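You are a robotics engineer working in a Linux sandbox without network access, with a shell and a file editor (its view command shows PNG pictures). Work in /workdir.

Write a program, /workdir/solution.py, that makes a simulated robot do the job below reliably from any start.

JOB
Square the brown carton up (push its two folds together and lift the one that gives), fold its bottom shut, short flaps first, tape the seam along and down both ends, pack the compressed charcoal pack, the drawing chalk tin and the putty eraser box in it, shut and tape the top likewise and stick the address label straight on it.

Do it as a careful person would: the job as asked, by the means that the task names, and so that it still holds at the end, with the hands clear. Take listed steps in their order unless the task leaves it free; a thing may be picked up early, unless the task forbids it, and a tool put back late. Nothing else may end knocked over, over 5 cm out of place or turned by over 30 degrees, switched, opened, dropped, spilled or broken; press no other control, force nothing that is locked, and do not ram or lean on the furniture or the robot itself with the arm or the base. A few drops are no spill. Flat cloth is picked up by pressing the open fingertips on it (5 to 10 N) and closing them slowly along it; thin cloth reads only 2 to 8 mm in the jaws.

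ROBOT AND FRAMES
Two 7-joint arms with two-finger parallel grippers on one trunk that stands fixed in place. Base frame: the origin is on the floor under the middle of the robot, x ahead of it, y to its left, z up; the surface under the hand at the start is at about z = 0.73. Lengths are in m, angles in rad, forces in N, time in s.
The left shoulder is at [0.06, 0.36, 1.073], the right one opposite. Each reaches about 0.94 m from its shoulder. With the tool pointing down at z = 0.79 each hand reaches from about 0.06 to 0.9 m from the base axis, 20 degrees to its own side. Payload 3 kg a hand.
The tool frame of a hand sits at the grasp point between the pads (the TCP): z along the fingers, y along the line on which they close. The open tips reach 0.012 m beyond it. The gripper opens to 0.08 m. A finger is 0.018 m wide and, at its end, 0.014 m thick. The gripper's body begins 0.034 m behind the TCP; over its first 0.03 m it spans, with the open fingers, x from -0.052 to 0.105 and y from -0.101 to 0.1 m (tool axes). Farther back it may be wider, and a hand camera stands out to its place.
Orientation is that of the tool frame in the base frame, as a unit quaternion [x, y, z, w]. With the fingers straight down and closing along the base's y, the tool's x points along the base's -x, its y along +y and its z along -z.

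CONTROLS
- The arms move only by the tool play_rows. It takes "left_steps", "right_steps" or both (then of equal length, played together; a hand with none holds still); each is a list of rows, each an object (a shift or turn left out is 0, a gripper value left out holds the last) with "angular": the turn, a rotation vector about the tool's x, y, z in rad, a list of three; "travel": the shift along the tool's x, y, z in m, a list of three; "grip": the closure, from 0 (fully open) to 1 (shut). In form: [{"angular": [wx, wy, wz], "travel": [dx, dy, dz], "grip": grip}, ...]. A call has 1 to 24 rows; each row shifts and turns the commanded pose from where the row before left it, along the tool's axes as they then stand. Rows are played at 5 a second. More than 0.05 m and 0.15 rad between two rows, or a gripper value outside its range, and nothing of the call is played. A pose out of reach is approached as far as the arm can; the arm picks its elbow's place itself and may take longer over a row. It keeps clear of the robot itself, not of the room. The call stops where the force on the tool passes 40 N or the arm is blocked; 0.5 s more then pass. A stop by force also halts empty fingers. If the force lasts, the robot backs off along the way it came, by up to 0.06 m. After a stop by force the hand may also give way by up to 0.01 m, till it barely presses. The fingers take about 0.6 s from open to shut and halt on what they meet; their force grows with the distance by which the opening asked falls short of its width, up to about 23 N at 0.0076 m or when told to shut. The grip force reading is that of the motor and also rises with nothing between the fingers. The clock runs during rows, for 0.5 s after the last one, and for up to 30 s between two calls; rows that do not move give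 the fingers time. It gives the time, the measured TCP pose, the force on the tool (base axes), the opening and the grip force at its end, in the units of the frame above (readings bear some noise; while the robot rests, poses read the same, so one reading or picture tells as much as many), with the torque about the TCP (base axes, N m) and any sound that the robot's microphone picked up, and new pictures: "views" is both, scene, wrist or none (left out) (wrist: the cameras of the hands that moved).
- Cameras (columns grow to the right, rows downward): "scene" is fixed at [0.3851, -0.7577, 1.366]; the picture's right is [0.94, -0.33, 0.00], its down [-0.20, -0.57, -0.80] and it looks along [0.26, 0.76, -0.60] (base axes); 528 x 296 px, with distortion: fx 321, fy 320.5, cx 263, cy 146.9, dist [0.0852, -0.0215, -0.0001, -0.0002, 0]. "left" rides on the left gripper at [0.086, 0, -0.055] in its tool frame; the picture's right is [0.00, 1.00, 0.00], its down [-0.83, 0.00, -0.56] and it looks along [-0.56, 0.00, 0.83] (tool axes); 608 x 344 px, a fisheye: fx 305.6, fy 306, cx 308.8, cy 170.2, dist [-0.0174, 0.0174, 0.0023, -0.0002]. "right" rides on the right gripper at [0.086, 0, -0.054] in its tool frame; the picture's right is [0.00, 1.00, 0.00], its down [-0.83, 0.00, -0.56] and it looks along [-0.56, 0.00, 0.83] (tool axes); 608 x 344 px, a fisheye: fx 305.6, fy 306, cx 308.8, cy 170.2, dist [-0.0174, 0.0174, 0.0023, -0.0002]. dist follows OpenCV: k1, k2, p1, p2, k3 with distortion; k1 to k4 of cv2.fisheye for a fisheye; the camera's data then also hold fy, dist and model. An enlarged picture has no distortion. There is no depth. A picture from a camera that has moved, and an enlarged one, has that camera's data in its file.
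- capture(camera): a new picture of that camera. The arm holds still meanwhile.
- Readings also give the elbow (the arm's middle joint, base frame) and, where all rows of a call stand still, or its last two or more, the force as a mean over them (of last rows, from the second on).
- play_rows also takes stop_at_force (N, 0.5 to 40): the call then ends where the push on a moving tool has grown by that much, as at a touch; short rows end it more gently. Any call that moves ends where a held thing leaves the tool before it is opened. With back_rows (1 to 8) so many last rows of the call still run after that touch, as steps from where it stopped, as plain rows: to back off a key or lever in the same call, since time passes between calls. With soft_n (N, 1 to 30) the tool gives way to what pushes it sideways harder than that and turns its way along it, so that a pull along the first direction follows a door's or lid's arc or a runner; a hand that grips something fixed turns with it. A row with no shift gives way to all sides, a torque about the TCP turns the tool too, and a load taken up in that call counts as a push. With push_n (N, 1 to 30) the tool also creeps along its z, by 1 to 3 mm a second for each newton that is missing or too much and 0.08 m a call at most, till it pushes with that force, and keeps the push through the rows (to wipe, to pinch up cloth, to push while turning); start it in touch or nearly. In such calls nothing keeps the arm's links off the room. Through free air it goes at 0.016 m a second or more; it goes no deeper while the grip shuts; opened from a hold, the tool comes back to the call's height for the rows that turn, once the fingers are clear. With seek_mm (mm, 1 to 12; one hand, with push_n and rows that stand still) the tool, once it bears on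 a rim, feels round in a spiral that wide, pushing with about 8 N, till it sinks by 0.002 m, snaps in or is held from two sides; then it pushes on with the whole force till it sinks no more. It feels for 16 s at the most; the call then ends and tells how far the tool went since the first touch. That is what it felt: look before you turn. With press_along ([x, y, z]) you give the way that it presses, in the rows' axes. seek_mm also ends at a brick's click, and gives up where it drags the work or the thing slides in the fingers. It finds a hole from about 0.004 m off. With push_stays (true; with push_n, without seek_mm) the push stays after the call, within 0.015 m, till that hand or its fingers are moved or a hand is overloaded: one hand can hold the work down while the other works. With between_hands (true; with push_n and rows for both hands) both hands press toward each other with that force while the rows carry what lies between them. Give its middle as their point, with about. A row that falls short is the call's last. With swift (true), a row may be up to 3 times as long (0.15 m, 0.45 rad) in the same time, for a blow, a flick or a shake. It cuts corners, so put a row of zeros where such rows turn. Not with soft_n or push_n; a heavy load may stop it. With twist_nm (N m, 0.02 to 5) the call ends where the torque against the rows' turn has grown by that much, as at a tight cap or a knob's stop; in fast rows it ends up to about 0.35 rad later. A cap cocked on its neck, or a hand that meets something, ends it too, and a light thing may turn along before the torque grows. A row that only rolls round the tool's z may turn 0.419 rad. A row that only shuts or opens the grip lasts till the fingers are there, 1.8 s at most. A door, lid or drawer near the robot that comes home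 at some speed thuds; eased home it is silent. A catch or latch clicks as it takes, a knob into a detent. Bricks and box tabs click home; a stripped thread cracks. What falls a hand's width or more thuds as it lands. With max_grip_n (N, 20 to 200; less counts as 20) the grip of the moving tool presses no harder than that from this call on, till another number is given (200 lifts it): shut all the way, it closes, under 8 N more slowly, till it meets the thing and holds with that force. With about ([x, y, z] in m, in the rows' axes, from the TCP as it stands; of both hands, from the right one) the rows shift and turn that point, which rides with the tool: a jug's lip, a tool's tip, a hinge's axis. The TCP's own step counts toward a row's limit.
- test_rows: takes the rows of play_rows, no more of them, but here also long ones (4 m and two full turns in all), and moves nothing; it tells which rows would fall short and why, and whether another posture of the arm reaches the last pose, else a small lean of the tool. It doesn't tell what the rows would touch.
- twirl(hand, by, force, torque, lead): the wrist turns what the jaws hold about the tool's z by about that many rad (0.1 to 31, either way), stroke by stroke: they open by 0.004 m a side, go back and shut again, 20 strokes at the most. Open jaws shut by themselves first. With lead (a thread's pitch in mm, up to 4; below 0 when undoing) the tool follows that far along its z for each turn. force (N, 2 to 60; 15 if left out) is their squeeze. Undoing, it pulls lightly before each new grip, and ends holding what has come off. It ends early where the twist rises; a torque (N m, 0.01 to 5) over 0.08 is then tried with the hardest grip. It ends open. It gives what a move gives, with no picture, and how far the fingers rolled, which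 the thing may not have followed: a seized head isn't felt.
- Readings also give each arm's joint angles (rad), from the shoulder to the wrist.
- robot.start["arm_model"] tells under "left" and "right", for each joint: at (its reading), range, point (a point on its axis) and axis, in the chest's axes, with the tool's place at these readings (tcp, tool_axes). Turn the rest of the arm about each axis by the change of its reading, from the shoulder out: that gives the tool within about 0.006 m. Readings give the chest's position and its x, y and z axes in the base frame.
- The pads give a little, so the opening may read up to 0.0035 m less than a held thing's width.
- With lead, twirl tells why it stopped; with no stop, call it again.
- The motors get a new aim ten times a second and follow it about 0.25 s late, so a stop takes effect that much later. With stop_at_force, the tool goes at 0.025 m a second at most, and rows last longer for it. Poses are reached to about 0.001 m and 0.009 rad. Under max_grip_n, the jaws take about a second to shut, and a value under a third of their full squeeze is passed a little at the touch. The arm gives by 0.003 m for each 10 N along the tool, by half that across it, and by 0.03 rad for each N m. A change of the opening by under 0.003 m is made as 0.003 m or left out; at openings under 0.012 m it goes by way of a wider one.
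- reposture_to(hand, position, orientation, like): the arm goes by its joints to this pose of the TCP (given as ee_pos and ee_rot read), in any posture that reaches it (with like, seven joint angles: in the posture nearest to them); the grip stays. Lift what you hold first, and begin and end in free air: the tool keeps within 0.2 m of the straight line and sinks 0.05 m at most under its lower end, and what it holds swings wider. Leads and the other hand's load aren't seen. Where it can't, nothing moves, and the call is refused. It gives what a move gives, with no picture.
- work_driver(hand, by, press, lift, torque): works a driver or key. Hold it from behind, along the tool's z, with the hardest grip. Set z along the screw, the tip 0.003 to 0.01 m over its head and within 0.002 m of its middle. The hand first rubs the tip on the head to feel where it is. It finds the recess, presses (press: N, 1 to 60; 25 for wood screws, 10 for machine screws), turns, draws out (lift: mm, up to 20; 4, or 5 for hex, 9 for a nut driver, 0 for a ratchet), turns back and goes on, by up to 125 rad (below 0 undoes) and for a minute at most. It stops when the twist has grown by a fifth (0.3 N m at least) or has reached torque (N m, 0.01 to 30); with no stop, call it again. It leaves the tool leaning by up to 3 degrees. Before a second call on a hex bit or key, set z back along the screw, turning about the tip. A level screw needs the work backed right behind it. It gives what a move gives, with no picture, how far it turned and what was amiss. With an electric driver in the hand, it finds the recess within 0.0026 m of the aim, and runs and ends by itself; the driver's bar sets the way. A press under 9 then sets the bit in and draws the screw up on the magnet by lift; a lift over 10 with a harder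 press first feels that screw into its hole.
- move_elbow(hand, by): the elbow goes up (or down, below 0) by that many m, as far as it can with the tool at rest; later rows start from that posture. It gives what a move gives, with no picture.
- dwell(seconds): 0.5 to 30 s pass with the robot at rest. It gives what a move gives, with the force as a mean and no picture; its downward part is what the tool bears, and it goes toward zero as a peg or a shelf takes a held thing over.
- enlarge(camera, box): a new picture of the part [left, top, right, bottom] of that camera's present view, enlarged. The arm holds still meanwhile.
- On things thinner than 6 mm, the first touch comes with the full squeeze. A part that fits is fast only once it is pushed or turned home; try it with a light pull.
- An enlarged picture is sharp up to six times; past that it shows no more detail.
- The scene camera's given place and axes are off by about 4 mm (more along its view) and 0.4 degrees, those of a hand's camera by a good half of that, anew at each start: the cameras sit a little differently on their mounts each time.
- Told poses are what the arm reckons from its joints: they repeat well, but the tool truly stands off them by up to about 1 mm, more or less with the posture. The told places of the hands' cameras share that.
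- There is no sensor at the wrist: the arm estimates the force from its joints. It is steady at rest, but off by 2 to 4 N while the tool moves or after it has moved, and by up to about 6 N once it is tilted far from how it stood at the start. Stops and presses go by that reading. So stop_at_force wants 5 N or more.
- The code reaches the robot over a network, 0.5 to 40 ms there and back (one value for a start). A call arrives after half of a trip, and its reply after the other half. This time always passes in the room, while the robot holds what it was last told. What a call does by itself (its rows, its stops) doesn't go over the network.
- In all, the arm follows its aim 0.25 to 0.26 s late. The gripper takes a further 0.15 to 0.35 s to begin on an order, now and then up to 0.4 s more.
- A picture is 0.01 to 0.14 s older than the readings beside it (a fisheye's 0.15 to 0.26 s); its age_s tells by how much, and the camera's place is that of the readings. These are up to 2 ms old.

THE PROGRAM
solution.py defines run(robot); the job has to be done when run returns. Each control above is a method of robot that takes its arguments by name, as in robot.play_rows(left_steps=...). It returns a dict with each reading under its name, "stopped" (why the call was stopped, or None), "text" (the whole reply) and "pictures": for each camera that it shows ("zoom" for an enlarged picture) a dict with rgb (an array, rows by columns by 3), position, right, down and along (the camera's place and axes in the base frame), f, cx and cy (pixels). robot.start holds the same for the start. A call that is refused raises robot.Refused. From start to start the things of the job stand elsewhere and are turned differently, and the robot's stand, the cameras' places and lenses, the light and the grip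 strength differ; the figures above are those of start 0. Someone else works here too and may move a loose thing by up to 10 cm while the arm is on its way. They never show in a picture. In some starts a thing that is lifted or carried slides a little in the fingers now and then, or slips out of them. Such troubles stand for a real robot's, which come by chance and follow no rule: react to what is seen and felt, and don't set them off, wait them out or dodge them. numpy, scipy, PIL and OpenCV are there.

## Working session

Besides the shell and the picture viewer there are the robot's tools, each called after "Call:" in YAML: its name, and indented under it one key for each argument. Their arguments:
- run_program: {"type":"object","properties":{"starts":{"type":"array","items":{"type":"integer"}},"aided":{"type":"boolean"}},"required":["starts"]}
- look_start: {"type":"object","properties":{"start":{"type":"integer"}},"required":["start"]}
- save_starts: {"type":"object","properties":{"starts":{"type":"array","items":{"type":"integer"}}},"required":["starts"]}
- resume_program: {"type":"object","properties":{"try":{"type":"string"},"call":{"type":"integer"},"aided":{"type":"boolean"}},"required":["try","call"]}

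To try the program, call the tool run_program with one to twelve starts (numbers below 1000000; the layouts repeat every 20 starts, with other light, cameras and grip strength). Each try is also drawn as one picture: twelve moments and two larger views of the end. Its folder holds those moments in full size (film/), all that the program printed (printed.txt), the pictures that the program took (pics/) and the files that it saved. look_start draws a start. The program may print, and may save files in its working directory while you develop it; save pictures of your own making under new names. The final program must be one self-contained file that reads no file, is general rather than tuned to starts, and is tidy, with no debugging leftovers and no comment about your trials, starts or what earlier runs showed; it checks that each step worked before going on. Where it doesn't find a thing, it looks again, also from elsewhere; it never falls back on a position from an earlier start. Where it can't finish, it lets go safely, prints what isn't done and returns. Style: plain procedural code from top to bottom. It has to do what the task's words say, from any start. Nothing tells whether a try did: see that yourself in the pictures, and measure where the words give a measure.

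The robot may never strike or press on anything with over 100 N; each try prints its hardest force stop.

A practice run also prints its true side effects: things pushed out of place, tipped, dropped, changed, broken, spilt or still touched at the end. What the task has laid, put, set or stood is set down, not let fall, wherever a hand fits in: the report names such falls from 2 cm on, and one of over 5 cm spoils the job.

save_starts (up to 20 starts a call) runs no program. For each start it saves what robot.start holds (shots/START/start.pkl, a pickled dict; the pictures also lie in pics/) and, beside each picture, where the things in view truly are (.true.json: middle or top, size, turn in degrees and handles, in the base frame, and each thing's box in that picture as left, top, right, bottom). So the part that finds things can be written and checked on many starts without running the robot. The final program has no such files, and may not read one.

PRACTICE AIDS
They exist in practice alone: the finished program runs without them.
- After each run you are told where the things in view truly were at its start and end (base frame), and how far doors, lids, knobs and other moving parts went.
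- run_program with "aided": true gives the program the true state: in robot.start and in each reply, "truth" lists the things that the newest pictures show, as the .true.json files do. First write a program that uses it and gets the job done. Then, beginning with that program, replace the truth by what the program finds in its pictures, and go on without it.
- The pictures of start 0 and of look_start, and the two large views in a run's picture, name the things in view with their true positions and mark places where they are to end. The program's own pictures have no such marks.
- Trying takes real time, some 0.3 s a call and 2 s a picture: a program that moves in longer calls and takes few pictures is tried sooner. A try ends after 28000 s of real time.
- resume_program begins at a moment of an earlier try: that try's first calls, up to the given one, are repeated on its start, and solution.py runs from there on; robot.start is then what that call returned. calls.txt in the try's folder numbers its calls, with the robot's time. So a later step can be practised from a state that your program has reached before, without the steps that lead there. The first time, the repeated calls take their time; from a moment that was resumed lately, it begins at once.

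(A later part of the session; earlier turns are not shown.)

```bash
cd /workdir && cat src/a_head.py src/b_shapes.py src/c_robot.py
```

```text
"""Makes up a carton, packs it, tapes it and labels it with two arms.

Poses are 4 x 4 matrices in the base frame. Lengths are in m, angles in degrees, forces in N.
A carton's frame lies in the middle of its four walls, x along the seam and z up.
"""
import re

import cv2
import numpy as np
from scipy.optimize import least_squares
from scipy.spatial.transform import Rotation

LEFT, RIGHT = "left", "right"
HANDS = (LEFT, RIGHT)
SIDE = {LEFT: 1, RIGHT: -1}
X, Y, Z = np.eye(3)
TABLE = 0.73
TIP = 0.012                    # the fingertips reach this far beyond the TCP
FINGER_HALF = 0.009
JAWS = 0.08
WRIST = 0.207                  # behind the TCP
CAMERA = np.array([0.086, 0, -0.055])      # in the tool's frame
OVERHEAD = TABLE + 0.31        # a hand this high clears the carton on its open flaps

CARD = 0.0035
HALF_LENGTH, HALF_WIDTH = 0.11, 0.08       # inside
LONG_HINGE, SHORT_HINGE = 0.0455, 0.042    # above the middle of the walls
LONG_FLAP, SHORT_FLAP = 0.0815, 0.08
ON_FLAPS = LONG_HINGE + LONG_FLAP          # height of the middle while it stands on open flaps
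ON_BOTTOM = LONG_HINGE + CARD / 2
LID = LONG_HINGE + CARD
FLAT_HALF = HALF_LENGTH + HALF_WIDTH
FOLD_GAP = 0.05                # the jaws' opening while they square the carton up
ASKEW = -40                    # the carton's turn at which each hand reaches one short flap

ROLLER = np.array([0.1405, -0.047, 0.032])  # in the tape gun's frame, as it lies on its side
HANDLE = np.array([-0.042, -0.0125, 0.028])
HANDLE_BOX = ((-0.1525, -0.023, 0.015), (-0.0245, -0.003, 0.04))
TAPE_END = 0.046               # how far the tape runs down each end
HUB, HUB_RADIUS = np.array([0.0355, 0.0132, 0.051]), 0.037

BOARD = TABLE + 0.018
GOODS = {"charcoal pack": ("print", (0.13, 0.05, 0.024)),
         "chalk tin": ("teal", (0.095, 0.046, 0.022)),
         "eraser box": ("yellow", (0.066, 0.044, 0.034))}
LABEL_SIZE = (0.114, 0.076)
LABEL_TOP = TABLE + 0.075
LABEL_TAB = LABEL_SIZE[0] / 3  # the end that is held and bends up

STATE = {}


class Trouble(Exception):
    """A step did not go as it should."""


# ---------------------------------------------------------------- geometry

def shift(x=0.0, y=0.0, z=0.0):
    pose = np.eye(4)
    pose[:3, 3] = x, y, z
    return pose


def turn(axis, degrees):
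    pose = np.eye(4)
    pose[:3, :3] = Rotation.from_rotvec(np.radians(degrees) * axis).as_matrix()
    return pose


def placed(x, y, z, yaw):
    return shift(x, y, z) @ turn(Z, yaw)


def raised(pose, height):
    return shift(z=height) @ pose


def apply(pose, points):
    return np.asarray(points, float) @ pose[:3, :3].T + pose[:3, 3]


def yaw_of(pose):
    return np.degrees(np.arctan2(pose[1, 0], pose[0, 0]))


def wrap(degrees, period=360):
    return (degrees + period / 2) % period - period / 2


def sin(degrees):
    return np.sin(np.radians(degrees))


def cos(degrees):
    return np.cos(np.radians(degrees))


def rotation_between(a, b):
    return Rotation.from_matrix(a[:3, :3].T @ b[:3, :3]).as_rotvec()


def apart(a, b):
    """Distance and angle between two poses."""
    return np.linalg.norm(a[:3, 3] - b[:3, 3]), np.degrees(np.linalg.norm(rotation_between(a, b)))


def blend(a, b, share):
    pose = a @ turn(rotation_between(a, b), np.degrees(share))
    pose[:3, 3] = a[:3, 3] + share * (b[:3, 3] - a[:3, 3])
    return pose


DOWN = turn(Y, 180)            # fingers down, the hand's camera toward -x
REST = {LEFT: shift(0.48, 0.16, 1.1) @ DOWN, RIGHT: shift(0.48, -0.58, 1.1) @ DOWN}


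def fingertip(point, attitude, along_x=0.0, along_y=0.0):
    """The tool pose that puts a spot of the fingertips' plane at a point."""
    return shift(*point) @ attitude @ DOWN @ shift(-along_x, -along_y, -TIP)


def lookout(point, heading, distance, dip):
    """The tool pose whose camera has a point in the part of its picture that the fingers leave free."""
    eye = placed(*point, heading) @ shift(-distance * cos(dip), 0, distance * sin(dip))
    return eye @ turn(Y, dip - 64) @ DOWN @ shift(*-CAMERA)


# ---------------------------------------------------------------- where the hands go on the carton

def near_fold_stop(corner, squeeze=0.0):
    """Both fingers against the flat carton's near fold, giving room as the wall over it rises."""
    room = max(0, 0.042 + (CARD - 0.058 * cos(corner)) / sin(corner))
    lean = np.interp(corner, (20, 40), (7, 0))
    return fingertip((squeeze - room, 0, 0.0012 + 2 * FINGER_HALF * sin(lean)), turn(Y, -lean), -FINGER_HALF)


def far_fold_lift(corner, squeeze=0.0, press=0.0, lean=25):
    """The far fold in the nook of one leaning finger; measured from the near fold, like near_fold_stop."""
    point = (2 * HALF_LENGTH + 2 * HALF_WIDTH * cos(corner) + 0.001 * sin(corner) - squeeze, 0,
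             CARD + 2 * HALF_WIDTH * sin(corner) - 0.001 - press)
    return fingertip(point, turn(Y, np.interp(corner, (50, 90), (lean, 3))) @ turn(Z, 90), 0, -FOLD_GAP / 2)


def flap_pinch(side, outward):
    """Jaws on the edge of a long flap that leans outward by that angle."""
    hinge = shift(0, side * HALF_WIDTH, LONG_HINGE) @ turn(X, -side * outward)
    return hinge @ shift(0, side * CARD / 2, LONG_FLAP - 0.016) @ DOWN


def short_flap_push(hand, angle):
    """One finger of the open hand on the outside of a short flap that is folded in by that angle."""
    end = -SIDE[hand]
    hinge = shift(end * HALF_LENGTH, 0, SHORT_HINGE) @ turn(Y, -end * angle)
    point = apply(hinge, (end * 0.0115, 0, 0.05))
    return shift(*point) @ turn(Y, end * 25) @ turn(Z, 90) @ DOWN @ shift(0, -end * 0.047, -0.005)


def short_flap_pinch(hand):
    """Jaws astride an end of the carton, to squeeze its short flap toward the inside of the wall."""
    end = -SIDE[hand]
    return fingertip((end * (HALF_LENGTH + CARD), 0, 0), turn(Y, end * 25) @ turn(Z, 90), 0, -end * 0.0135)


def long_flap_push(hand, angle, reach):
    """Both fingers on the outside of a long flap that is folded in by that angle."""
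    point = apply(shift(-HALF_WIDTH, 0, LONG_HINGE) @ turn(Y, angle), (-0.0145, 0, reach))
    return turn(Z, -90 * SIDE[hand]) @ shift(*point) @ turn(Y, -35) @ DOWN @ shift(z=-0.003)


def long_flap_spread(hand, outward, reach=0.06):
    """Both fingers on the inside of a long flap that leans outward by that angle."""
    point = apply(shift(-HALF_WIDTH, 0, LONG_HINGE) @ turn(Y, -outward), (0, 0, reach))
    return turn(Z, -90 * SIDE[hand]) @ fingertip(point, turn(Y, -20), FINGER_HALF)


def seam_hold(height):
    """A finger on each long flap at the seam's near end."""
    return fingertip((-0.06, 0, LID + height), turn(Y, -25), FINGER_HALF)


def side_hold(height):
    """Both fingers on the left long flap, out of the tape gun's way."""
    return turn(Z, -90) @ fingertip((-0.062, 0, LID + height), turn(Y, -35), FINGER_HALF)


def wall_press(hand, gap, roll, lean):
    """Fingertips end on against a long wall. At roll 0 the cameras hang down; lean lifts the wrists."""
    point = (-HALF_WIDTH - CARD - gap - FINGER_HALF * abs(sin(lean)), 0, 0)
    return turn(Y, roll) @ turn(Z, -90 * SIDE[hand]) @ fingertip(point, turn(Y, lean - 90))


def roller_at(along, height, lean):
    """The tape gun's frame with its roller over the seam and its handle leaning toward the robot."""
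    upright = np.eye(4)
    upright[:3, :3] = np.column_stack([-Z, X, -Y])
    return shift(along, 0, LID + height) @ turn(Y, -lean) @ upright @ shift(*-ROLLER)


def label_hold(crease, pitch):
    """Jaws on the label's tab, pitched down along the label; crease is the frame where the tab ends."""
    return crease @ turn(Y, pitch - 90) @ turn(Z, -90) @ DOWN @ shift(z=-0.02 - TIP)


# ---------------------------------------------------------------- shapes, as arrays of four-cornered faces

BLOCK_FACES = np.array([[[int(bit) for bit in f"{corner:03b}"] for corner in face] for face in
                        ((0, 1, 3, 2), (4, 5, 7, 6), (0, 1, 5, 4), (2, 3, 7, 6), (0, 2, 6, 4), (1, 3, 7, 5))])


def block(pose, low, high):
    return apply(pose, np.where(BLOCK_FACES, high, low))


def carton_shape(corner=90, upper=(0, 0, 0, 0), lower=0):
    """corner is the angle between the walls; upper, how far the left, right, far and near flaps are folded in."""
    x, y = HALF_WIDTH * cos(corner), HALF_WIDTH * sin(corner)
    walls = ((placed(x, y, 0, 0), HALF_LENGTH, LONG_HINGE, LONG_FLAP),
             (placed(-x, -y, 0, 180), HALF_LENGTH, LONG_HINGE, LONG_FLAP),
             (placed(HALF_LENGTH, 0, 0, corner - 180), HALF_WIDTH, SHORT_HINGE, SHORT_FLAP),
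             (placed(-HALF_LENGTH, 0, 0, corner), HALF_WIDTH, SHORT_HINGE, SHORT_FLAP))
    faces = []
    for (wall, half, hinge, flap), fold in zip(walls, upper):
        faces.append(block(wall, (-half, 0, -hinge), (half, CARD, hinge)))
        for end, angle in ((wall, fold), (wall @ turn(Y, 180), lower)):
            faces.append(block(end @ shift(z=hinge) @ turn(X, angle), (0.002 - half, 0, 0), (half - 0.002, CARD, flap)))
    return np.concatenate(faces)


def lying_frame(x, y, yaw, corner):
    """The carton's frame when it lies on the long wall whose middle is at x, y."""
    return placed(x, y, TABLE + CARD, yaw) @ turn(X, 90) @ shift(HALF_WIDTH * cos(corner), HALF_WIDTH * sin(corner))


def lying_shape(x, y, yaw, corner):
    return apply(lying_frame(x, y, yaw, corner), carton_shape(corner))


def flat_shape(x, y, yaw, corner=2):
    """The flat carton, with the middle between its two folds at x, y."""
    return lying_shape(x - HALF_WIDTH * cos(yaw), y - HALF_WIDTH * sin(yaw), yaw, corner)


def standing_shape(x, y, yaw, corner, *upper):
    return apply(placed(x, y, TABLE + ON_FLAPS, yaw), carton_shape(corner, upper))


def upright_shape(x, y, yaw, corner, *upper):
    return apply(placed(x, y, TABLE + ON_BOTTOM, yaw), carton_shape(corner, upper, 90))


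def gun_shape(x, y, yaw):
    """The tape gun's red parts: its handle, and the hub of the roll."""
    pose = placed(x, y, TABLE, yaw)
    rim = [HUB + HUB_RADIUS * np.array([cos(angle), sin(angle), 0]) for angle in range(0, 361, 20)]
    return np.concatenate([block(pose, *HANDLE_BOX), apply(pose, [[HUB] + rim[i:i + 3] for i in range(0, 18, 2)])])


def sheet_shape(length, width, height):
    """The shape of a level rectangle, by its x, y and yaw."""
    corners = [[(x * length / 2, y * width / 2, 0) for x, y in ((-1, -1), (1, -1), (1, 1), (-1, 1))]]
    return lambda x, y, yaw: apply(placed(x, y, height, yaw), corners)


def goods_shape(name, foot):
    """The coloured part of a thing whose underside is at that height, by its x, y and yaw."""
    colour, (length, width, height) = GOODS[name]
    if colour == "print":
        return sheet_shape(length - 0.006, width - 0.006, foot + height)
    half = np.array([length / 2 - 0.001, width / 2 - 0.001])
    return lambda x, y, yaw: block(placed(x, y, foot, yaw), (*-half, 0), (*half, height - 0.001))


# ---------------------------------------------------------------- moving

def call(control, **arguments):
    reply = getattr(STATE["robot"], control)(**arguments)
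    STATE["readings"].update(reply)
    return reply


def reading(hand, name):
    return STATE["readings"][f"{hand}_{name}"]


def force(hand):
    return np.array(reading(hand, "contact_force"))


def tool(hand):
    pose = shift(*reading(hand, "ee_pos"))
    pose[:3, :3] = Rotation.from_quat(reading(hand, "ee_rot")).as_matrix()
    return pose


def aim(hand):
    return STATE["aim"][hand]


def play(paths, speed=0.22, spin=40, gap=None, touch=None):
    """Takes the hands through their poses in step. With touch, tells whether a push of that force ended the move."""
    hands = list(paths)
    track = [[aim(hand) for hand in hands]]
    for goals in zip(*paths.values()):
        legs = list(zip(track[-1], goals))
        seconds = max(np.max(np.divide(apart(*leg), (speed, spin))) for leg in legs)
        count = max(1, int(np.ceil(5 * seconds - 1e-6)))
        track += [[blend(*leg, (row + 1) / count) for leg in legs] for row in range(count)]

    for first in range(1, len(track), 24):
        arguments = {"stop_at_force": touch} if touch else {}
        for index, hand in enumerate(hands):
            poses = [row[index] for row in track[first - 1:first + 24]]
            arguments[f"{hand}_steps"] = [
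                {"travel": (np.linalg.inv(a) @ b)[:3, 3].tolist(), "angular": rotation_between(a, b).tolist(),
                 **({} if gap is None else {"grip": 1 - gap / JAWS})} for a, b in zip(poses, poses[1:])]
            STATE["aim"][hand] = poses[-1]
        reply = call("play_rows", **arguments)
        STATE["heard"] += reply["text"]
        short = "out of reach" in reply["text"] or any(apart(tool(hand), aim(hand))[0] > 0.025 for hand in hands)
        if reply["stopped"] or short:
            STATE["aim"].update({hand: tool(hand) for hand in hands})
            if "left the tool" in reply["text"]:
                if not any(STATE["held"][hand] for hand in hands):      # a flap has yielded to the jaws
                    rest_of_track = track[first - 1 + int(re.search(r"in row (\d+)", reply["stopped"]).group(1)):]
                    return play(dict(zip(hands, zip(*rest_of_track))), speed, spin, gap, touch)
                note_loss(hands)
            elif touch and reply["stopped"]:
                return True
            raise Trouble(reply["stopped"] or "a pose is out of reach")
    return False


def note_loss(hands):
    """Whatever the hands held is to be looked for under them."""
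    for hand in hands:
        name, STATE["held"][hand] = STATE["held"][hand], None
        if name:
            STATE[name] = (*tool(hand)[:2, 3], STATE[name][2])


def move(hand, *poses, **options):
    return play({hand: poses}, **options)


def both(pose_of, rows, **options):
    """Moves both hands through pose_of(hand, *row)."""
    return play({hand: [pose_of(hand, *row) for row in rows] for hand in HANDS}, **options)


def set_jaws(hand, gap):
    move(hand, aim(hand), gap=gap)
    return reading(hand, "opening")


def lean_and_heading(pose):
    """Splits a hand's attitude, so that its wrist can be led round the side on which it turns freely."""
    axis = np.cross(-Z, pose[:3, 2])
    size = np.linalg.norm(axis) + 1e-9
    lean = axis / size * np.degrees(np.arctan2(size, -pose[2, 2]))
    return lean, yaw_of(turn(lean, -1) @ pose @ DOWN)


def straighten(hand):
    """Brings an elbow that has swung aside back up, where it is clear of the room and of the other arm."""
    shoulder = np.add(STATE["readings"]["chest position"], (0.06, SIDE[hand] * 0.36, 0))
    sideways = np.cross(Z, apply(tool(hand), (0, 0, -WRIST)) - shoulder)
    joints = reading(hand, "joint angles")
    if abs((reading(hand, "elbow") - shoulder) @ sideways) < 0.06 * np.linalg.norm(sideways) and abs(joints[2]) < 1:
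        return
    move(hand, raised(aim(hand), max(0, OVERHEAD - aim(hand)[2, 3])))
    try:
        call("reposture_to", hand=hand, position=reading(hand, "ee_pos"), orientation=reading(hand, "ee_rot"),
             like=[joints[0] + joints[2], 0, 0, joints[3], 0, *joints[5:]])
    except STATE["robot"].Refused:
        return
    STATE["aim"][hand] = tool(hand)


def travel(goals, height=OVERHEAD, gap=None):
    """Takes each hand up to a height, over to its goal and down to it, and lets it settle there."""
    paths = {}
    for hand, goal in goals.items():
        if height >= OVERHEAD and not STATE["held"][hand]:
            straighten(hand)
        ends = [np.r_[pose[:2, 3], max(pose[2, 3], height), np.r_[lean_and_heading(pose)]] for pose in (aim(hand), goal)]
        paths[hand] = [shift(*spot[:3]) @ turn(spot[3:6], 1) @ turn(Z, spot[6]) @ DOWN
                       for spot in np.linspace(*ends, 4)] + [goal] * 3
    play(paths, gap=gap)
    STATE["aim"].update({hand: tool(hand) for hand in goals})


def rest(*hands):
    goals = {hand: REST[hand] for hand in hands if apart(aim(hand), REST[hand])[0] > 0.01}
    if goals:
        travel(goals)


def expect(condition, complaint):
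    if not condition:
        raise Trouble(complaint)
```

```bash
cd /workdir && cat src/d_vision.py src/z_dbg.py mk.py mkx.py lg dv.py
```

```text
# ---------------------------------------------------------------- seeing

SURE, LIKELY = 0.8, 0.55       # shares of an outline that match


def ramp(values, zero, one):
    return np.clip((values - zero) / (one - zero), 0, 1)


def disc(size):
    return cv2.getStructuringElement(cv2.MORPH_ELLIPSE, (size, size))


def project(view, points):
    """Fisheye pixels of points in the base frame."""
    x, y, z = np.moveaxis(apply(np.linalg.inv(view["camera"]), points), -1, 0)
    radius = np.hypot(x, y) + 1e-9
    angle = np.arctan2(radius, z)
    scale = angle * np.polyval([*view["dist"][3::-1], 1], angle ** 2) / radius
    return np.stack([view["cx"] + view["f"] * x * scale, view["cy"] + view["fy"] * y * scale], axis=-1)


def make_view(hand, picture, tool, opening):
    """A picture with its camera's pose, its colours balanced on the green table, and the fingers blanked out."""
    view = {key: picture[key] for key in ("f", "fy", "cx", "cy", "dist")}
    told = np.eye(4)
    told[:3] = np.column_stack([picture[key] for key in ("right", "down", "along", "position")])
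    told[:3, :3] = Rotation.from_matrix(told[:3, :3]).as_matrix()
    view.update(hand=hand, told=told, camera=told @ STATE["mount"][hand])

    logs = np.log(cv2.GaussianBlur(np.asarray(picture["rgb"], np.float32), (0, 0), 0.6) + 3)
    red, blue = logs[..., 0] - logs[..., 1], logs[..., 2] - logs[..., 1]
    greenish = (red > -0.36) & (red < -0.12) & (blue < 0.03) & (logs[..., 1] > 3.7)
    if greenish.mean() > 0.08:
        STATE["green"][hand] = np.median(logs[greenish], axis=0)
    logs = logs - STATE["green"][hand]
    view.update(red=logs[..., 0] - logs[..., 1] - 0.21, blue=logs[..., 2] - logs[..., 1] - 0.14,
                light=logs.mean(axis=2), hidden=np.zeros(red.shape, np.uint8))

    for side in (-1, 1):
        finger = [(x, side * (opening / 2 + y), z) for x in (-0.014, 0.014)
                  for y, z in ((-0.002, 0.015), (0.018, 0.015), (-0.002, -0.034), (0.042, -0.034))]
        cv2.fillConvexPoly(view["hidden"], cv2.convexHull(project(view, apply(tool, finger)).astype(np.int32)), 1)
    return view


def colour_map(view, colour):
    """How well each pixel fits a colour, from 0 to 1; not a number where the fingers hide the view."""
    red, blue, light = view["red"], view["blue"], view["light"]
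    yellow = np.minimum(ramp(blue, -0.35, -0.75), ramp(red + 0.3 * blue, 0.06, -0.02))
    if colour in ("light", "blue"):
        fits = view[colour]
    elif colour == "brown":
        fits = np.minimum(ramp(red, -0.15, 0.13), ramp(blue, -0.1, -0.22)) * (1 - yellow)
    elif colour == "green":
        fits = ramp(np.hypot(red + 0.21, blue + 0.14), 0.18, 0.1)
    elif colour == "red":
        fits = np.minimum(ramp(red, 0.3, 0.8), ramp(red + blue, -0.1, 0.5))
    elif colour == "yellow":
        fits = yellow * ramp(red, -0.12, 0)
    elif colour == "teal":
        fits = ramp(red, -0.28, -0.5) * ramp(light, -2.1, -1.7)
    elif colour == "print":
        ground = cv2.morphologyEx(light, cv2.MORPH_OPEN, disc(9))
        tint = cv2.dilate(np.hypot(*(cv2.blur(hue, (5, 5)) for hue in (red, blue))), disc(3))
        fits = ramp(np.exp(light) - np.exp(ground), 0.08, 0.2) * ramp(ground, 0.1, -0.1) * ramp(tint, 0.22, 0.16)
    else:
        fits = ramp(light, 0.15, 0.55) * ramp(np.hypot(red, blue), 0.26, 0.1)
    if colour in ("yellow", "teal", "print", "white"):
        fits = cv2.morphologyEx(fits, cv2.MORPH_CLOSE, disc(21 if colour == "print" else 9))
    return np.where(view["hidden"], np.nan, fits).astype(np.float32)


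def sample(view, colour, points):
    """The colour's fit at a table of points in the base frame; not a number where they are out of sight."""
    if ("map", colour) not in view:
        view["map", colour] = colour_map(view, colour)
    pixels = project(view, points).astype(np.float32)
    return cv2.remap(view["map", colour], pixels[..., 0], pixels[..., 1], cv2.INTER_LINEAR, borderValue=np.nan)


def on_edges(faces, edge, share):
    starts, ends = faces.reshape(-1, 3), np.roll(faces, -1, axis=1).reshape(-1, 3)
    return starts[edge] + share[:, None] * (ends - starts)[edge]


def outline(faces, view):
    """Spots on a shape's outline in a view: each one's edge, its share along that edge, and the way outward."""
    eye = view["camera"][:3, 3]
    runs = (np.roll(faces, -1, axis=1) - faces).reshape(-1, 3)
    counts = np.round(np.linalg.norm(runs, axis=1) / 0.008).astype(int)
    edge = np.repeat(np.arange(len(runs)), counts)
    share = np.concatenate([(np.arange(count) + 0.5) / max(count, 1) for count in counts])
    rays = on_edges(faces, edge, share) - eye
    across = np.cross(runs[edge], rays)
    across /= np.linalg.norm(across, axis=1, keepdims=True)
    fences = np.cross(faces - eye, runs.reshape(faces.shape)).reshape(-1, 3)

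    def covered(step):
        sides = ((rays + step * across) @ fences.T > 0).reshape(len(rays), -1, 4).sum(axis=2)
        return (sides % 4 == 0).any(axis=1)

    ahead, behind = covered(0.0003) | covered(0.005), covered(-0.0003) | covered(-0.005)
    keep = ahead != behind
    return edge[keep], share[keep], np.where(ahead[:, None], -across, across)[keep]


def edge_targets(faces, view, colour, span):
    """Where the colour ends near each visible spot of the outline, as (edge, share, way outward, point, offset)."""
    edge, share, outward = outline(faces, view)
    points = on_edges(faces, edge, share)
    offsets = np.arange(-span - 0.004, span + 0.00401, 0.00025)
    profiles = sample(view, colour, points[:, None] + offsets[:, None] * outward[:, None])
    seen = ~np.isnan(profiles[:, np.abs(offsets) < 0.004]).any(axis=1)
    kernel = np.sign(np.arange(16, -17, -1)) * np.hanning(35)[1:-1]
    drops = np.lib.stride_tricks.sliding_window_view(profiles, 33, axis=1) @ kernel / kernel[:16].sum()
    drops = np.nan_to_num(drops) * (1 - 0.3 * np.abs(offsets[16:-16]) / span)
    found = seen & (drops.max(axis=1) > 0.2)
    offset = offsets[16:-16][drops.argmax(axis=1)]
    targets = points + offset[:, None] * outward
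    match = (found & (np.abs(offset) < 0.003)).sum() / max(seen.sum(), 0.4 * len(seen), 1)
    return edge[found], share[found], outward[found], targets[found], match


def mount_error(numbers):
    return shift(*numbers[:3]) @ turn(numbers[3:], 1)


def fit(views, colour, shape, guess, spread, mounts=False):
    """Adjusts a shape's numbers till its outline lies on the colour's edges. Gives them, and the share that matches.

    With mounts, six more numbers for each hand tell how its camera sits off the told place.
    """
    count = len(guess)
    guess = np.r_[guess, np.zeros(12 * mounts)]
    spread = np.r_[spread, np.tile(np.repeat((0.001, 0.1), 3), 2 * mounts)]

    def faces_in_views(steps):
        numbers = guess + steps * spread
        faces = shape(*numbers[:count])
        if not mounts:
            return [faces] * len(views)
        errors = dict(zip(HANDS, numbers[count:].reshape(2, 6)))
        return [apply(view["camera"] @ np.linalg.inv(view["told"] @ mount_error(errors[view["hand"]])), faces)
                for view in views]

    def misses(steps):
        return np.concatenate([steps] + [1000 * np.sum((on_edges(faces, edge, share) - points) * outward, axis=1)
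                                         for faces, (edge, share, outward, points, _) in zip(faces_in_views(steps), targets)])

    best = np.zeros(len(guess))
    for span in (0.02, 0.012, 0.006, 0.004):
        targets = [edge_targets(faces, view, colour, span) for faces, view in zip(faces_in_views(best), views)]
        best = least_squares(misses, best, loss="cauchy", f_scale=200 * span, max_nfev=8).x
    match = np.mean([edge_targets(faces, view, colour, 0.006)[-1] for faces, view in zip(faces_in_views(best), views)])
    return guess + best * spread, match


def search(views, colour, shape, guess, reach, yaws, step):
    """The x, y and yaw on a grid round the guess at which the shape best fits the colour."""
    line = np.arange(-np.ceil(reach / step), np.ceil(reach / step) + 1) * step
    moves = np.array([(x, y, 0) for x in line for y in line if np.hypot(x, y) < reach + step])
    best = (-np.inf, guess)
    for yaw in yaws:
        faces = shape(*guess[:2], guess[2] + yaw, *guess[3:])
        scores = np.zeros(len(moves))
        for view in views:
            edge, share, outward = outline(faces, view)
            pick = np.linspace(0, len(edge) - 1, 60).astype(int)
            points = on_edges(faces, edge[pick], share[pick]) + moves[:, None]
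            for side in (-1, 1):
                fits = sample(view, colour, points + side * step * outward[pick])
                scores -= side * np.nan_to_num(fits - 0.5).mean(axis=1)
        if scores.max() > best[0]:
            x, y, _ = moves[scores.argmax()]
            best = (scores.max(), (guess[0] + x, guess[1] + y, guess[2] + yaw, *guess[3:]))
    return best[1]


def pictures(hands):
    return [make_view(hand, call("capture", camera=hand)["pictures"][hand], tool(hand), reading(hand, "opening"))
            for hand in hands]


def look_at(point, hands, heading, distance, dip):
    """Pictures of a point, each hand looking from its own side."""
    travel({hand: lookout(point, -SIDE[hand] * heading, distance, dip) for hand in hands})
    return pictures(hands)


def spot(views, colour, shape, guess, spread, reach=0.13, yaws=range(-30, 31, 10), step=0.012):
    """Fits a shape at the guess, and searches round it where that is no good."""
    numbers, match = fit(views, colour, shape, guess, spread)
    if match > SURE:
        return numbers, match
    searched = fit(views, colour, shape, search(views, colour, shape, guess, reach, yaws, step), spread)
    return searched if searched[1] > match else (numbers, match)


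def find_carton(shape, guess, spread, height):
    """Looks at the carton with both hands' cameras, from further sides if need be."""
    for heading, distance, reach in ((45, 0.45, 0.13), (65, 0.5, 0.2), (55, 0.42, 0.3)):
        STATE["views"] = look_at((*STATE["carton"][:2], TABLE + height), HANDS, heading, distance, 46)
        numbers, match = spot(STATE["views"], "brown", shape, (*STATE["carton"], *guess), (0.03, 0.03, 10, *spread), reach)
        if match > LIKELY:
            STATE["carton"] = numbers[:3]
            return numbers
    raise Trouble("the carton is not seen as it should be")


def find_small(hand, name, colour, shape, reach=0.13):
    """Looks for a thing with one hand's camera, from further sides if need be."""
    x, y, _ = STATE[name]
    for heading, distance, wider in ((0, 0.36, 0), (50, 0.4, 0.05), (-40, 0.5, 0.2)):
        views = look_at((x, y, TABLE + 0.03), [hand], heading, distance, 64)
        numbers, match = spot(views, colour, shape, STATE[name], (0.03, 0.03, 20), reach + wider, range(-180, 180, 15), 0.01)
        if match > LIKELY:
            STATE[name] = numbers
            return views
    raise Trouble(f"the {name} is not to be seen")


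def hover_over(hand, name, colour, shape, hover_of, gap):
    """Brings a hand close to a thing, till a look from there shows the thing where the hand expects it."""
    for _ in range(4):
        travel({hand: hover_of(*STATE[name])}, TABLE + 0.2, gap)
        numbers, match = spot(pictures([hand]), colour, shape, STATE[name], (0.03, 0.03, 20), step=0.008)
        if match <= LIKELY:
            find_small(hand, name, colour, shape)
            continue
        distance, angle = apart(hover_of(*numbers), hover_of(*STATE[name]))
        STATE[name] = numbers
        if distance < 0.012 and angle < 6:
            return numbers
    raise Trouble(f"the {name} is not seen clearly enough")




# ================================================================ development only
import pickle, base64, time, traceback
np.set_printoptions(suppress=True, linewidth=170, precision=3)
import builtins
_dbgf = open('dbg.txt', 'w')
def print(*a):
    t = ' '.join(str(x) for x in a); _dbgf.write(t + '\n'); _dbgf.flush()
    if t.startswith(('Trouble', 'Not done', 'The carton is', 'Traceback', 'end #', '!')): builtins.print(('[%s #%d] ' % (DBG.get('step'), DBG['n']) + t)[:900 if t.startswith('Traceback') else 170])
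DBG = {'n': FIRST_CALL, 'T': {}, 'fresh': {}, 'k': 0, 'log': []}
_call, _make_view, _fit, _attempt, _begin, _run, _spot, _plan, _play = call, make_view, fit, attempt, begin, run, spot, plan_places, play
SHORT = {'brown': 'brown carton', 'red': 'red tape gun', 'print': 'compressed charcoal pack', 'teal': 'drawing chalk tin', 'yellow': 'putty eraser box', 'white': 'address label'}
def note(r):
    tr = r.get('truth')
    if tr:
        tr = tr['things'] if isinstance(tr, dict) else tr
        DBG['fresh'] = {t['name']: t for t in tr}; DBG['T'].update(DBG['fresh'])
def call(control, **a):
    r = _call(control, **a); DBG['n'] += 1; note(r)
    extra = [l for l in r['text'].split('\n') if l and not l.startswith(('time', 'left_', 'right_', 'chest', 'left joints', 'right joints', 'truth'))]
    import sys
    f = sys._getframe(1); names = []
    while f and len(names) < 3:
        if f.f_code.co_name not in ('play', 'move', 'both', '<listcomp>', '<lambda>', 'attempt', 'run', '<genexpr>'): names.append('%s:%d' % (f.f_code.co_name, f.f_lineno))
        f = f.f_back
    DBG['log'].append('%d t%.0f %s %s | %s | %s | %s' % (DBG['n'], r.get('time', 0), control[:4], '<'.join(names[:2]), ' '.join('%s%s F%s o%.4f E%s' % (h[0].upper(), reading(h, 'ee_pos'), reading(h, 'contact_force'), reading(h, 'opening'), np.round(reading(h, 'elbow'), 2)) for h in HANDS if control == 'dwell' or h + '_steps' in a or a.get('hand') == h), angles(), ' '.join(extra)[:200]))
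    if extra and 'stop_at_force' not in a and control != 'capture': print('   #%d' % DBG['n'], names[0], ' '.join(extra)[:160])
    return r
def angles():
    T = DBG['fresh']; c = T.get('brown carton')
    s = ' '.join(''.join(w[0] for w in k.split()[2:]) + '=%.0f' % t['now'] for k, t in sorted(T.items()) if 'now' in t and abs(t['now']) > 1.5 and 'back wall' not in k and 'right wall' not in k)
    return s + (' c%s y%.0f t%.0f' % (c['centre'], c['yaw'], c['tilt']) if c else '')
def make_view(hand, picture, tool, opening):
    v = _make_view(hand, picture, tool, opening); DBG['k'] += 1; v['id'] = DBG['n']
    p = {k: x for k, x in picture.items() if k != 'rgb'}
    pickle.dump(dict(hand=hand, picture=p, tool=tool, opening=opening, truth=DBG['fresh'], mount=STATE['mount'], green=dict(STATE['green'])), open('view%03d.pkl' % DBG['n'], 'wb'))
    return v
def true_pose(colour, shape):
    T = DBG['fresh']; t = T.get(SHORT[colour])
    if not t: return None
    x, y, a = *t['centre'][:2], t['yaw']
    if colour == 'red': return x + 0.0047 * sin(a), y - 0.0047 * cos(a), a
    if colour == 'white': return x, y, a + 90
    if shape is flat_shape: return x + 0.08 * cos(a), y + 0.08 * sin(a), a
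    if shape in (standing_shape, upright_shape):
        b = T.get('brown carton back wall')
        return b and ((x + b['centre'][0]) / 2, (y + b['centre'][1]) / 2, a)
    return x, y, a
def fit(views, colour, shape, guess, spread, mounts=False):
    t0 = time.process_time(); n, q = _fit(views, colour, shape, guess, spread, mounts); t = true_pose(colour, shape)
    print('  fit %s %s %s q%.2f (%.3f %.3f %.1f)%s%s' % (views[0].get('id'), colour, getattr(shape, '__name__', '')[:4].strip('<lam') if colour != 'brown' else shape.__name__[:4], q, *n[:3], ' ' + str(np.round(n[3:]).astype(int)) if len(n) > 3 and not mounts else '',
          ' err %.1f %.1f %.1f' % ((n[0] - t[0]) * 1000, (n[1] - t[1]) * 1000, wrap(n[2] - t[2], 180)) if t else ''), angles().split(' c[')[0] if len(n) > 3 and t and not mounts else '')
    if mounts: print('  mounts', (n[3:].reshape(2, 6) * [1000, 1000, 1000, 1, 1, 1]).round(1).tolist())
    return n, q
def plan_places(*a):
    _plan(*a); print('  places', {k: tuple(round(float(x), 3) for x in v[:2]) for k, v in STATE['place'].items()})
def begin(robot):
    _begin(robot); note(robot.start)
    if RESUME: STATE.update(pickle.loads(base64.b64decode(RESUME)))
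    if RESUME and RESYNC: STATE['aim'] = {h: tool(h) for h in HANDS}
class Stop(Exception): pass
def attempt(step, *a, **k):
    index = DBG['step'] = DBG.get('step', -1) + 1
    if index is not None:
        if index < FIRST: return True
        if index > LAST: raise Stop()
        pickle.dump({k: v for k, v in STATE.items() if k not in ('robot', 'readings', 'views', 'heard')}, open('state_%02d_%d.pkl' % (index, DBG['n']), 'wb'))
        print('== %d %s  #%d t%.0f' % (index, JOB[index][0], DBG['n'], STATE['readings']['time']))
    return _attempt(step, *a, **k)
def run(robot):
    try: _run(robot)
    except Stop: pickle.dump({k: v for k, v in STATE.items() if k not in ('robot', 'readings', 'views', 'heard')}, open('state_%02d_%d.pkl' % (LAST + 1, DBG['n']), 'wb'))
    except Exception: print(traceback.format_exc())
    print('end #%d t%.0f cpu %.0f' % (DBG['n'], STATE['readings']['time'], time.process_time()))
    open('log.txt', 'w').write('\n'.join(DBG['log']) + '\n')
#!/usr/bin/env python3
# mk.py final | mk.py [last] | mk.py resume <try> <first> [last]
import sys,glob,base64
src=''.join(open(f'/workdir/src/{f}.py').read() for f in ('a_head','b_shapes','c_robot','d_vision','e_steps'))
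a=sys.argv[1:]
if a[:1]!=['final']:
    first,last,call,res=0,99,0,None
    if a[:1]==['resume']:
        first=int(a[2]); f=glob.glob(f'/workdir/runs/{a[1]}*/state_{first:02d}_*.pkl'); assert len(f)==1,f; f=f[0]
        call=int(f[:-4].split('_')[-1]); res=base64.b64encode(open(f,'rb').read()).decode(); last=int(a[3]) if a[3:] else 99
        print('resume',f.split('/')[-2],'call',call)
    elif a: last=int(a[0])
    src+=f'\n\nFIRST,LAST,FIRST_CALL,RESYNC,RESUME={first},{last},{call},False,{res!r}\n'+open('/workdir/src/z_dbg.py').read()
open('/workdir/solution.py','w').write(src); compile(src,'solution.py','exec')
#!/usr/bin/env python3
# mkx.py <try> <state step> <call> <experiment file>: experiment() runs with that step's STATE, aim = measured
import sys,glob,base64
src=''.join(open(f'/workdir/src/{f}.py').read() for f in ('a_head','b_shapes','c_robot','d_vision','e_steps'))
t,first,call,x=sys.argv[1:]
f=glob.glob(f'/workdir/runs/{t}*/state_{int(first):02d}_*.pkl')[0]
res=base64.b64encode(open(f,'rb').read()).decode()
src+=f'\n\nFIRST,LAST,FIRST_CALL,RESYNC,RESUME=0,99,{call},{int(f[:-4].split("_")[-1])!=int(call)},{res!r}\n'+open('/workdir/src/z_dbg.py').read()+'''
print=builtins.print
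def zoom(name,c,half=0.25):
    p=DBG.get('scene') or call('capture',camera='scene')['pictures']['scene']; DBG['scene']=p
    d=np.array(c)-p['position']; z=d@p['along']; u=p['cx']+p['f']*(d@p['right'])/z; v=p['cy']+p['f']*(d@p['down'])/z; r=p['f']*half/z
    cv2.imwrite(name+'.png',np.asarray(call('enlarge',camera='scene',box=[int(b) for b in (max(0,u-r),max(0,v-r),min(527,u+r),min(295,v+r))])['pictures']['zoom']['rgb'])[:,:,::-1])
def snap(name,hand): cv2.imwrite(name+'.png',np.asarray(call('capture',camera=hand)['pictures'][hand]['rgb'])[:,:,::-1])
'''+open(x).read()+'\ndef _run(robot):\n    begin(robot); experiment()\n'
open('/workdir/solution.py','w').write(src); compile(src,'solution.py','exec')
#!/bin/sh
# lg <try> <from> <to> [pattern]: compact log
awk -v a=$2 -v b=$3 '$1>=a && $1<=b' /workdir/runs/$1*/log.txt | grep -v ' capt ' | grep -E "${4:-.}" | sed 's/E\[[^]]*\]//g; s/<[a-z<][^|]*//; s/; the commanded pose.*//; s/, /,/g; s/  */ /g; s/ play / /; s/stops so far: [0-9]*//' | cut -c1-250
import glob,pickle,sys,time
for f in ('a_head','b_shapes','c_robot','d_vision'): exec(open(f'/workdir/src/{f}.py').read())
np.set_printoptions(precision=4,suppress=True,linewidth=170)
def view(run,n,mount=None):
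    d=glob.glob(f'/workdir/runs/{run}*')[0]; v=pickle.load(open(f'{d}/view{n:03d}.pkl','rb'))
    fs=sorted(glob.glob(f'{d}/pics/*_{v["hand"]}.json')); import json
    f=min(fs,key=lambda f:np.abs(np.array(json.load(open(f))['position'])-v['picture']['position']).sum()+1e-6*abs(int(f.split('/')[-1][:3])-n))
    v['picture']['rgb']=cv2.imread(f[:-4]+'png')[:,:,::-1]
    STATE.update(mount=mount or v['mount'],green=dict(v['green']))
    w=make_view(v['hand'],v['picture'],v['tool'],v['opening']); w.update(rgb=v['picture']['rgb'],truth=v['truth'],tool=v['tool']); return w
def overlay(v,faces,z=1,crop=False,colour=None):
    im=np.ascontiguousarray(v['rgb'][:,:,::-1]) if colour is None else np.dstack([(np.nan_to_num(colour_map(v,colour),nan=0.4)*255).astype(np.uint8)]*3)
    im=cv2.resize(im,None,fx=z,fy=z,interpolation=cv2.INTER_CUBIC)
    e,s,o=outline(faces,v); P=(project(v,on_edges(faces,e,s))+0.5)*z-0.5
    for u in P: cv2.circle(im,tuple(int(round(a)) for a in u),1,(255,255,0),-1)
    if crop: a=np.maximum(P.min(0)-25,0).astype(int); b=(P.max(0)+25).astype(int); im=im[a[1]:b[1],a[0]:b[0]]
    return im
def sheet(ims,cols,f='/workdir/v/a.png'):
    rows=[]
    for i in range(0,len(ims),cols):
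        h=max(m.shape[0] for m in ims[i:i+cols]); rows.append(np.hstack([np.pad(m,((0,h-m.shape[0]),(0,4),(0,0))) for m in ims[i:i+cols]]))
    w=max(r.shape[1] for r in rows); cv2.imwrite(f,np.vstack([np.pad(r,((0,4),(0,w-r.shape[1]),(0,0))) for r in rows]))
def load(s):
    import json,cam
    T={}
    for f in sorted(glob.glob(f'/workdir/shots/{s}/pics/*.true.json')):
        t=json.load(open(f)); t=t['things'] if isinstance(t,dict) else t
        T.update({a['name']:a for a in t})
    st=cam.load(f'/workdir/shots/{s}/start.pkl'); STATE.update(mount={h:np.eye(4) for h in HANDS},green={}); V={}
    for h in HANDS:
        P=shift(*st[h+'_ee_pos']); P[:3,:3]=Rotation.from_quat(st[h+'_ee_rot']).as_matrix()
        V[h]=make_view(h,st['pictures'][h],P,st[h+'_opening']); V[h]['rgb']=st['pictures'][h]['rgb']
    return T,V
FULL={'charcoal pack':'compressed charcoal pack','chalk tin':'drawing chalk tin','eraser box':'putty eraser box'}
def rect(v,P):
    u=project(v,P).astype(np.float32); return cv2.remap(np.ascontiguousarray(v['rgb'][:,:,::-1]),u[...,0],u[...,1],cv2.INTER_CUBIC)
def wall(v,box,end):
    ys,zs=np.meshgrid(np.arange(0.06,-0.06,-0.0005),np.arange(0.005,-0.1,-0.0005))
    im=rect(v,apply(box,np.stack([0*ys+end*(HALF_LENGTH+CARD),ys,LID+zs],-1))); im=np.clip(im*(150/im.mean()),0,255).astype(np.uint8)
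    for k in range(0,10): cv2.line(im,(0,10+20*k),(8,10+20*k),(255,255,255),1)
    return im
```

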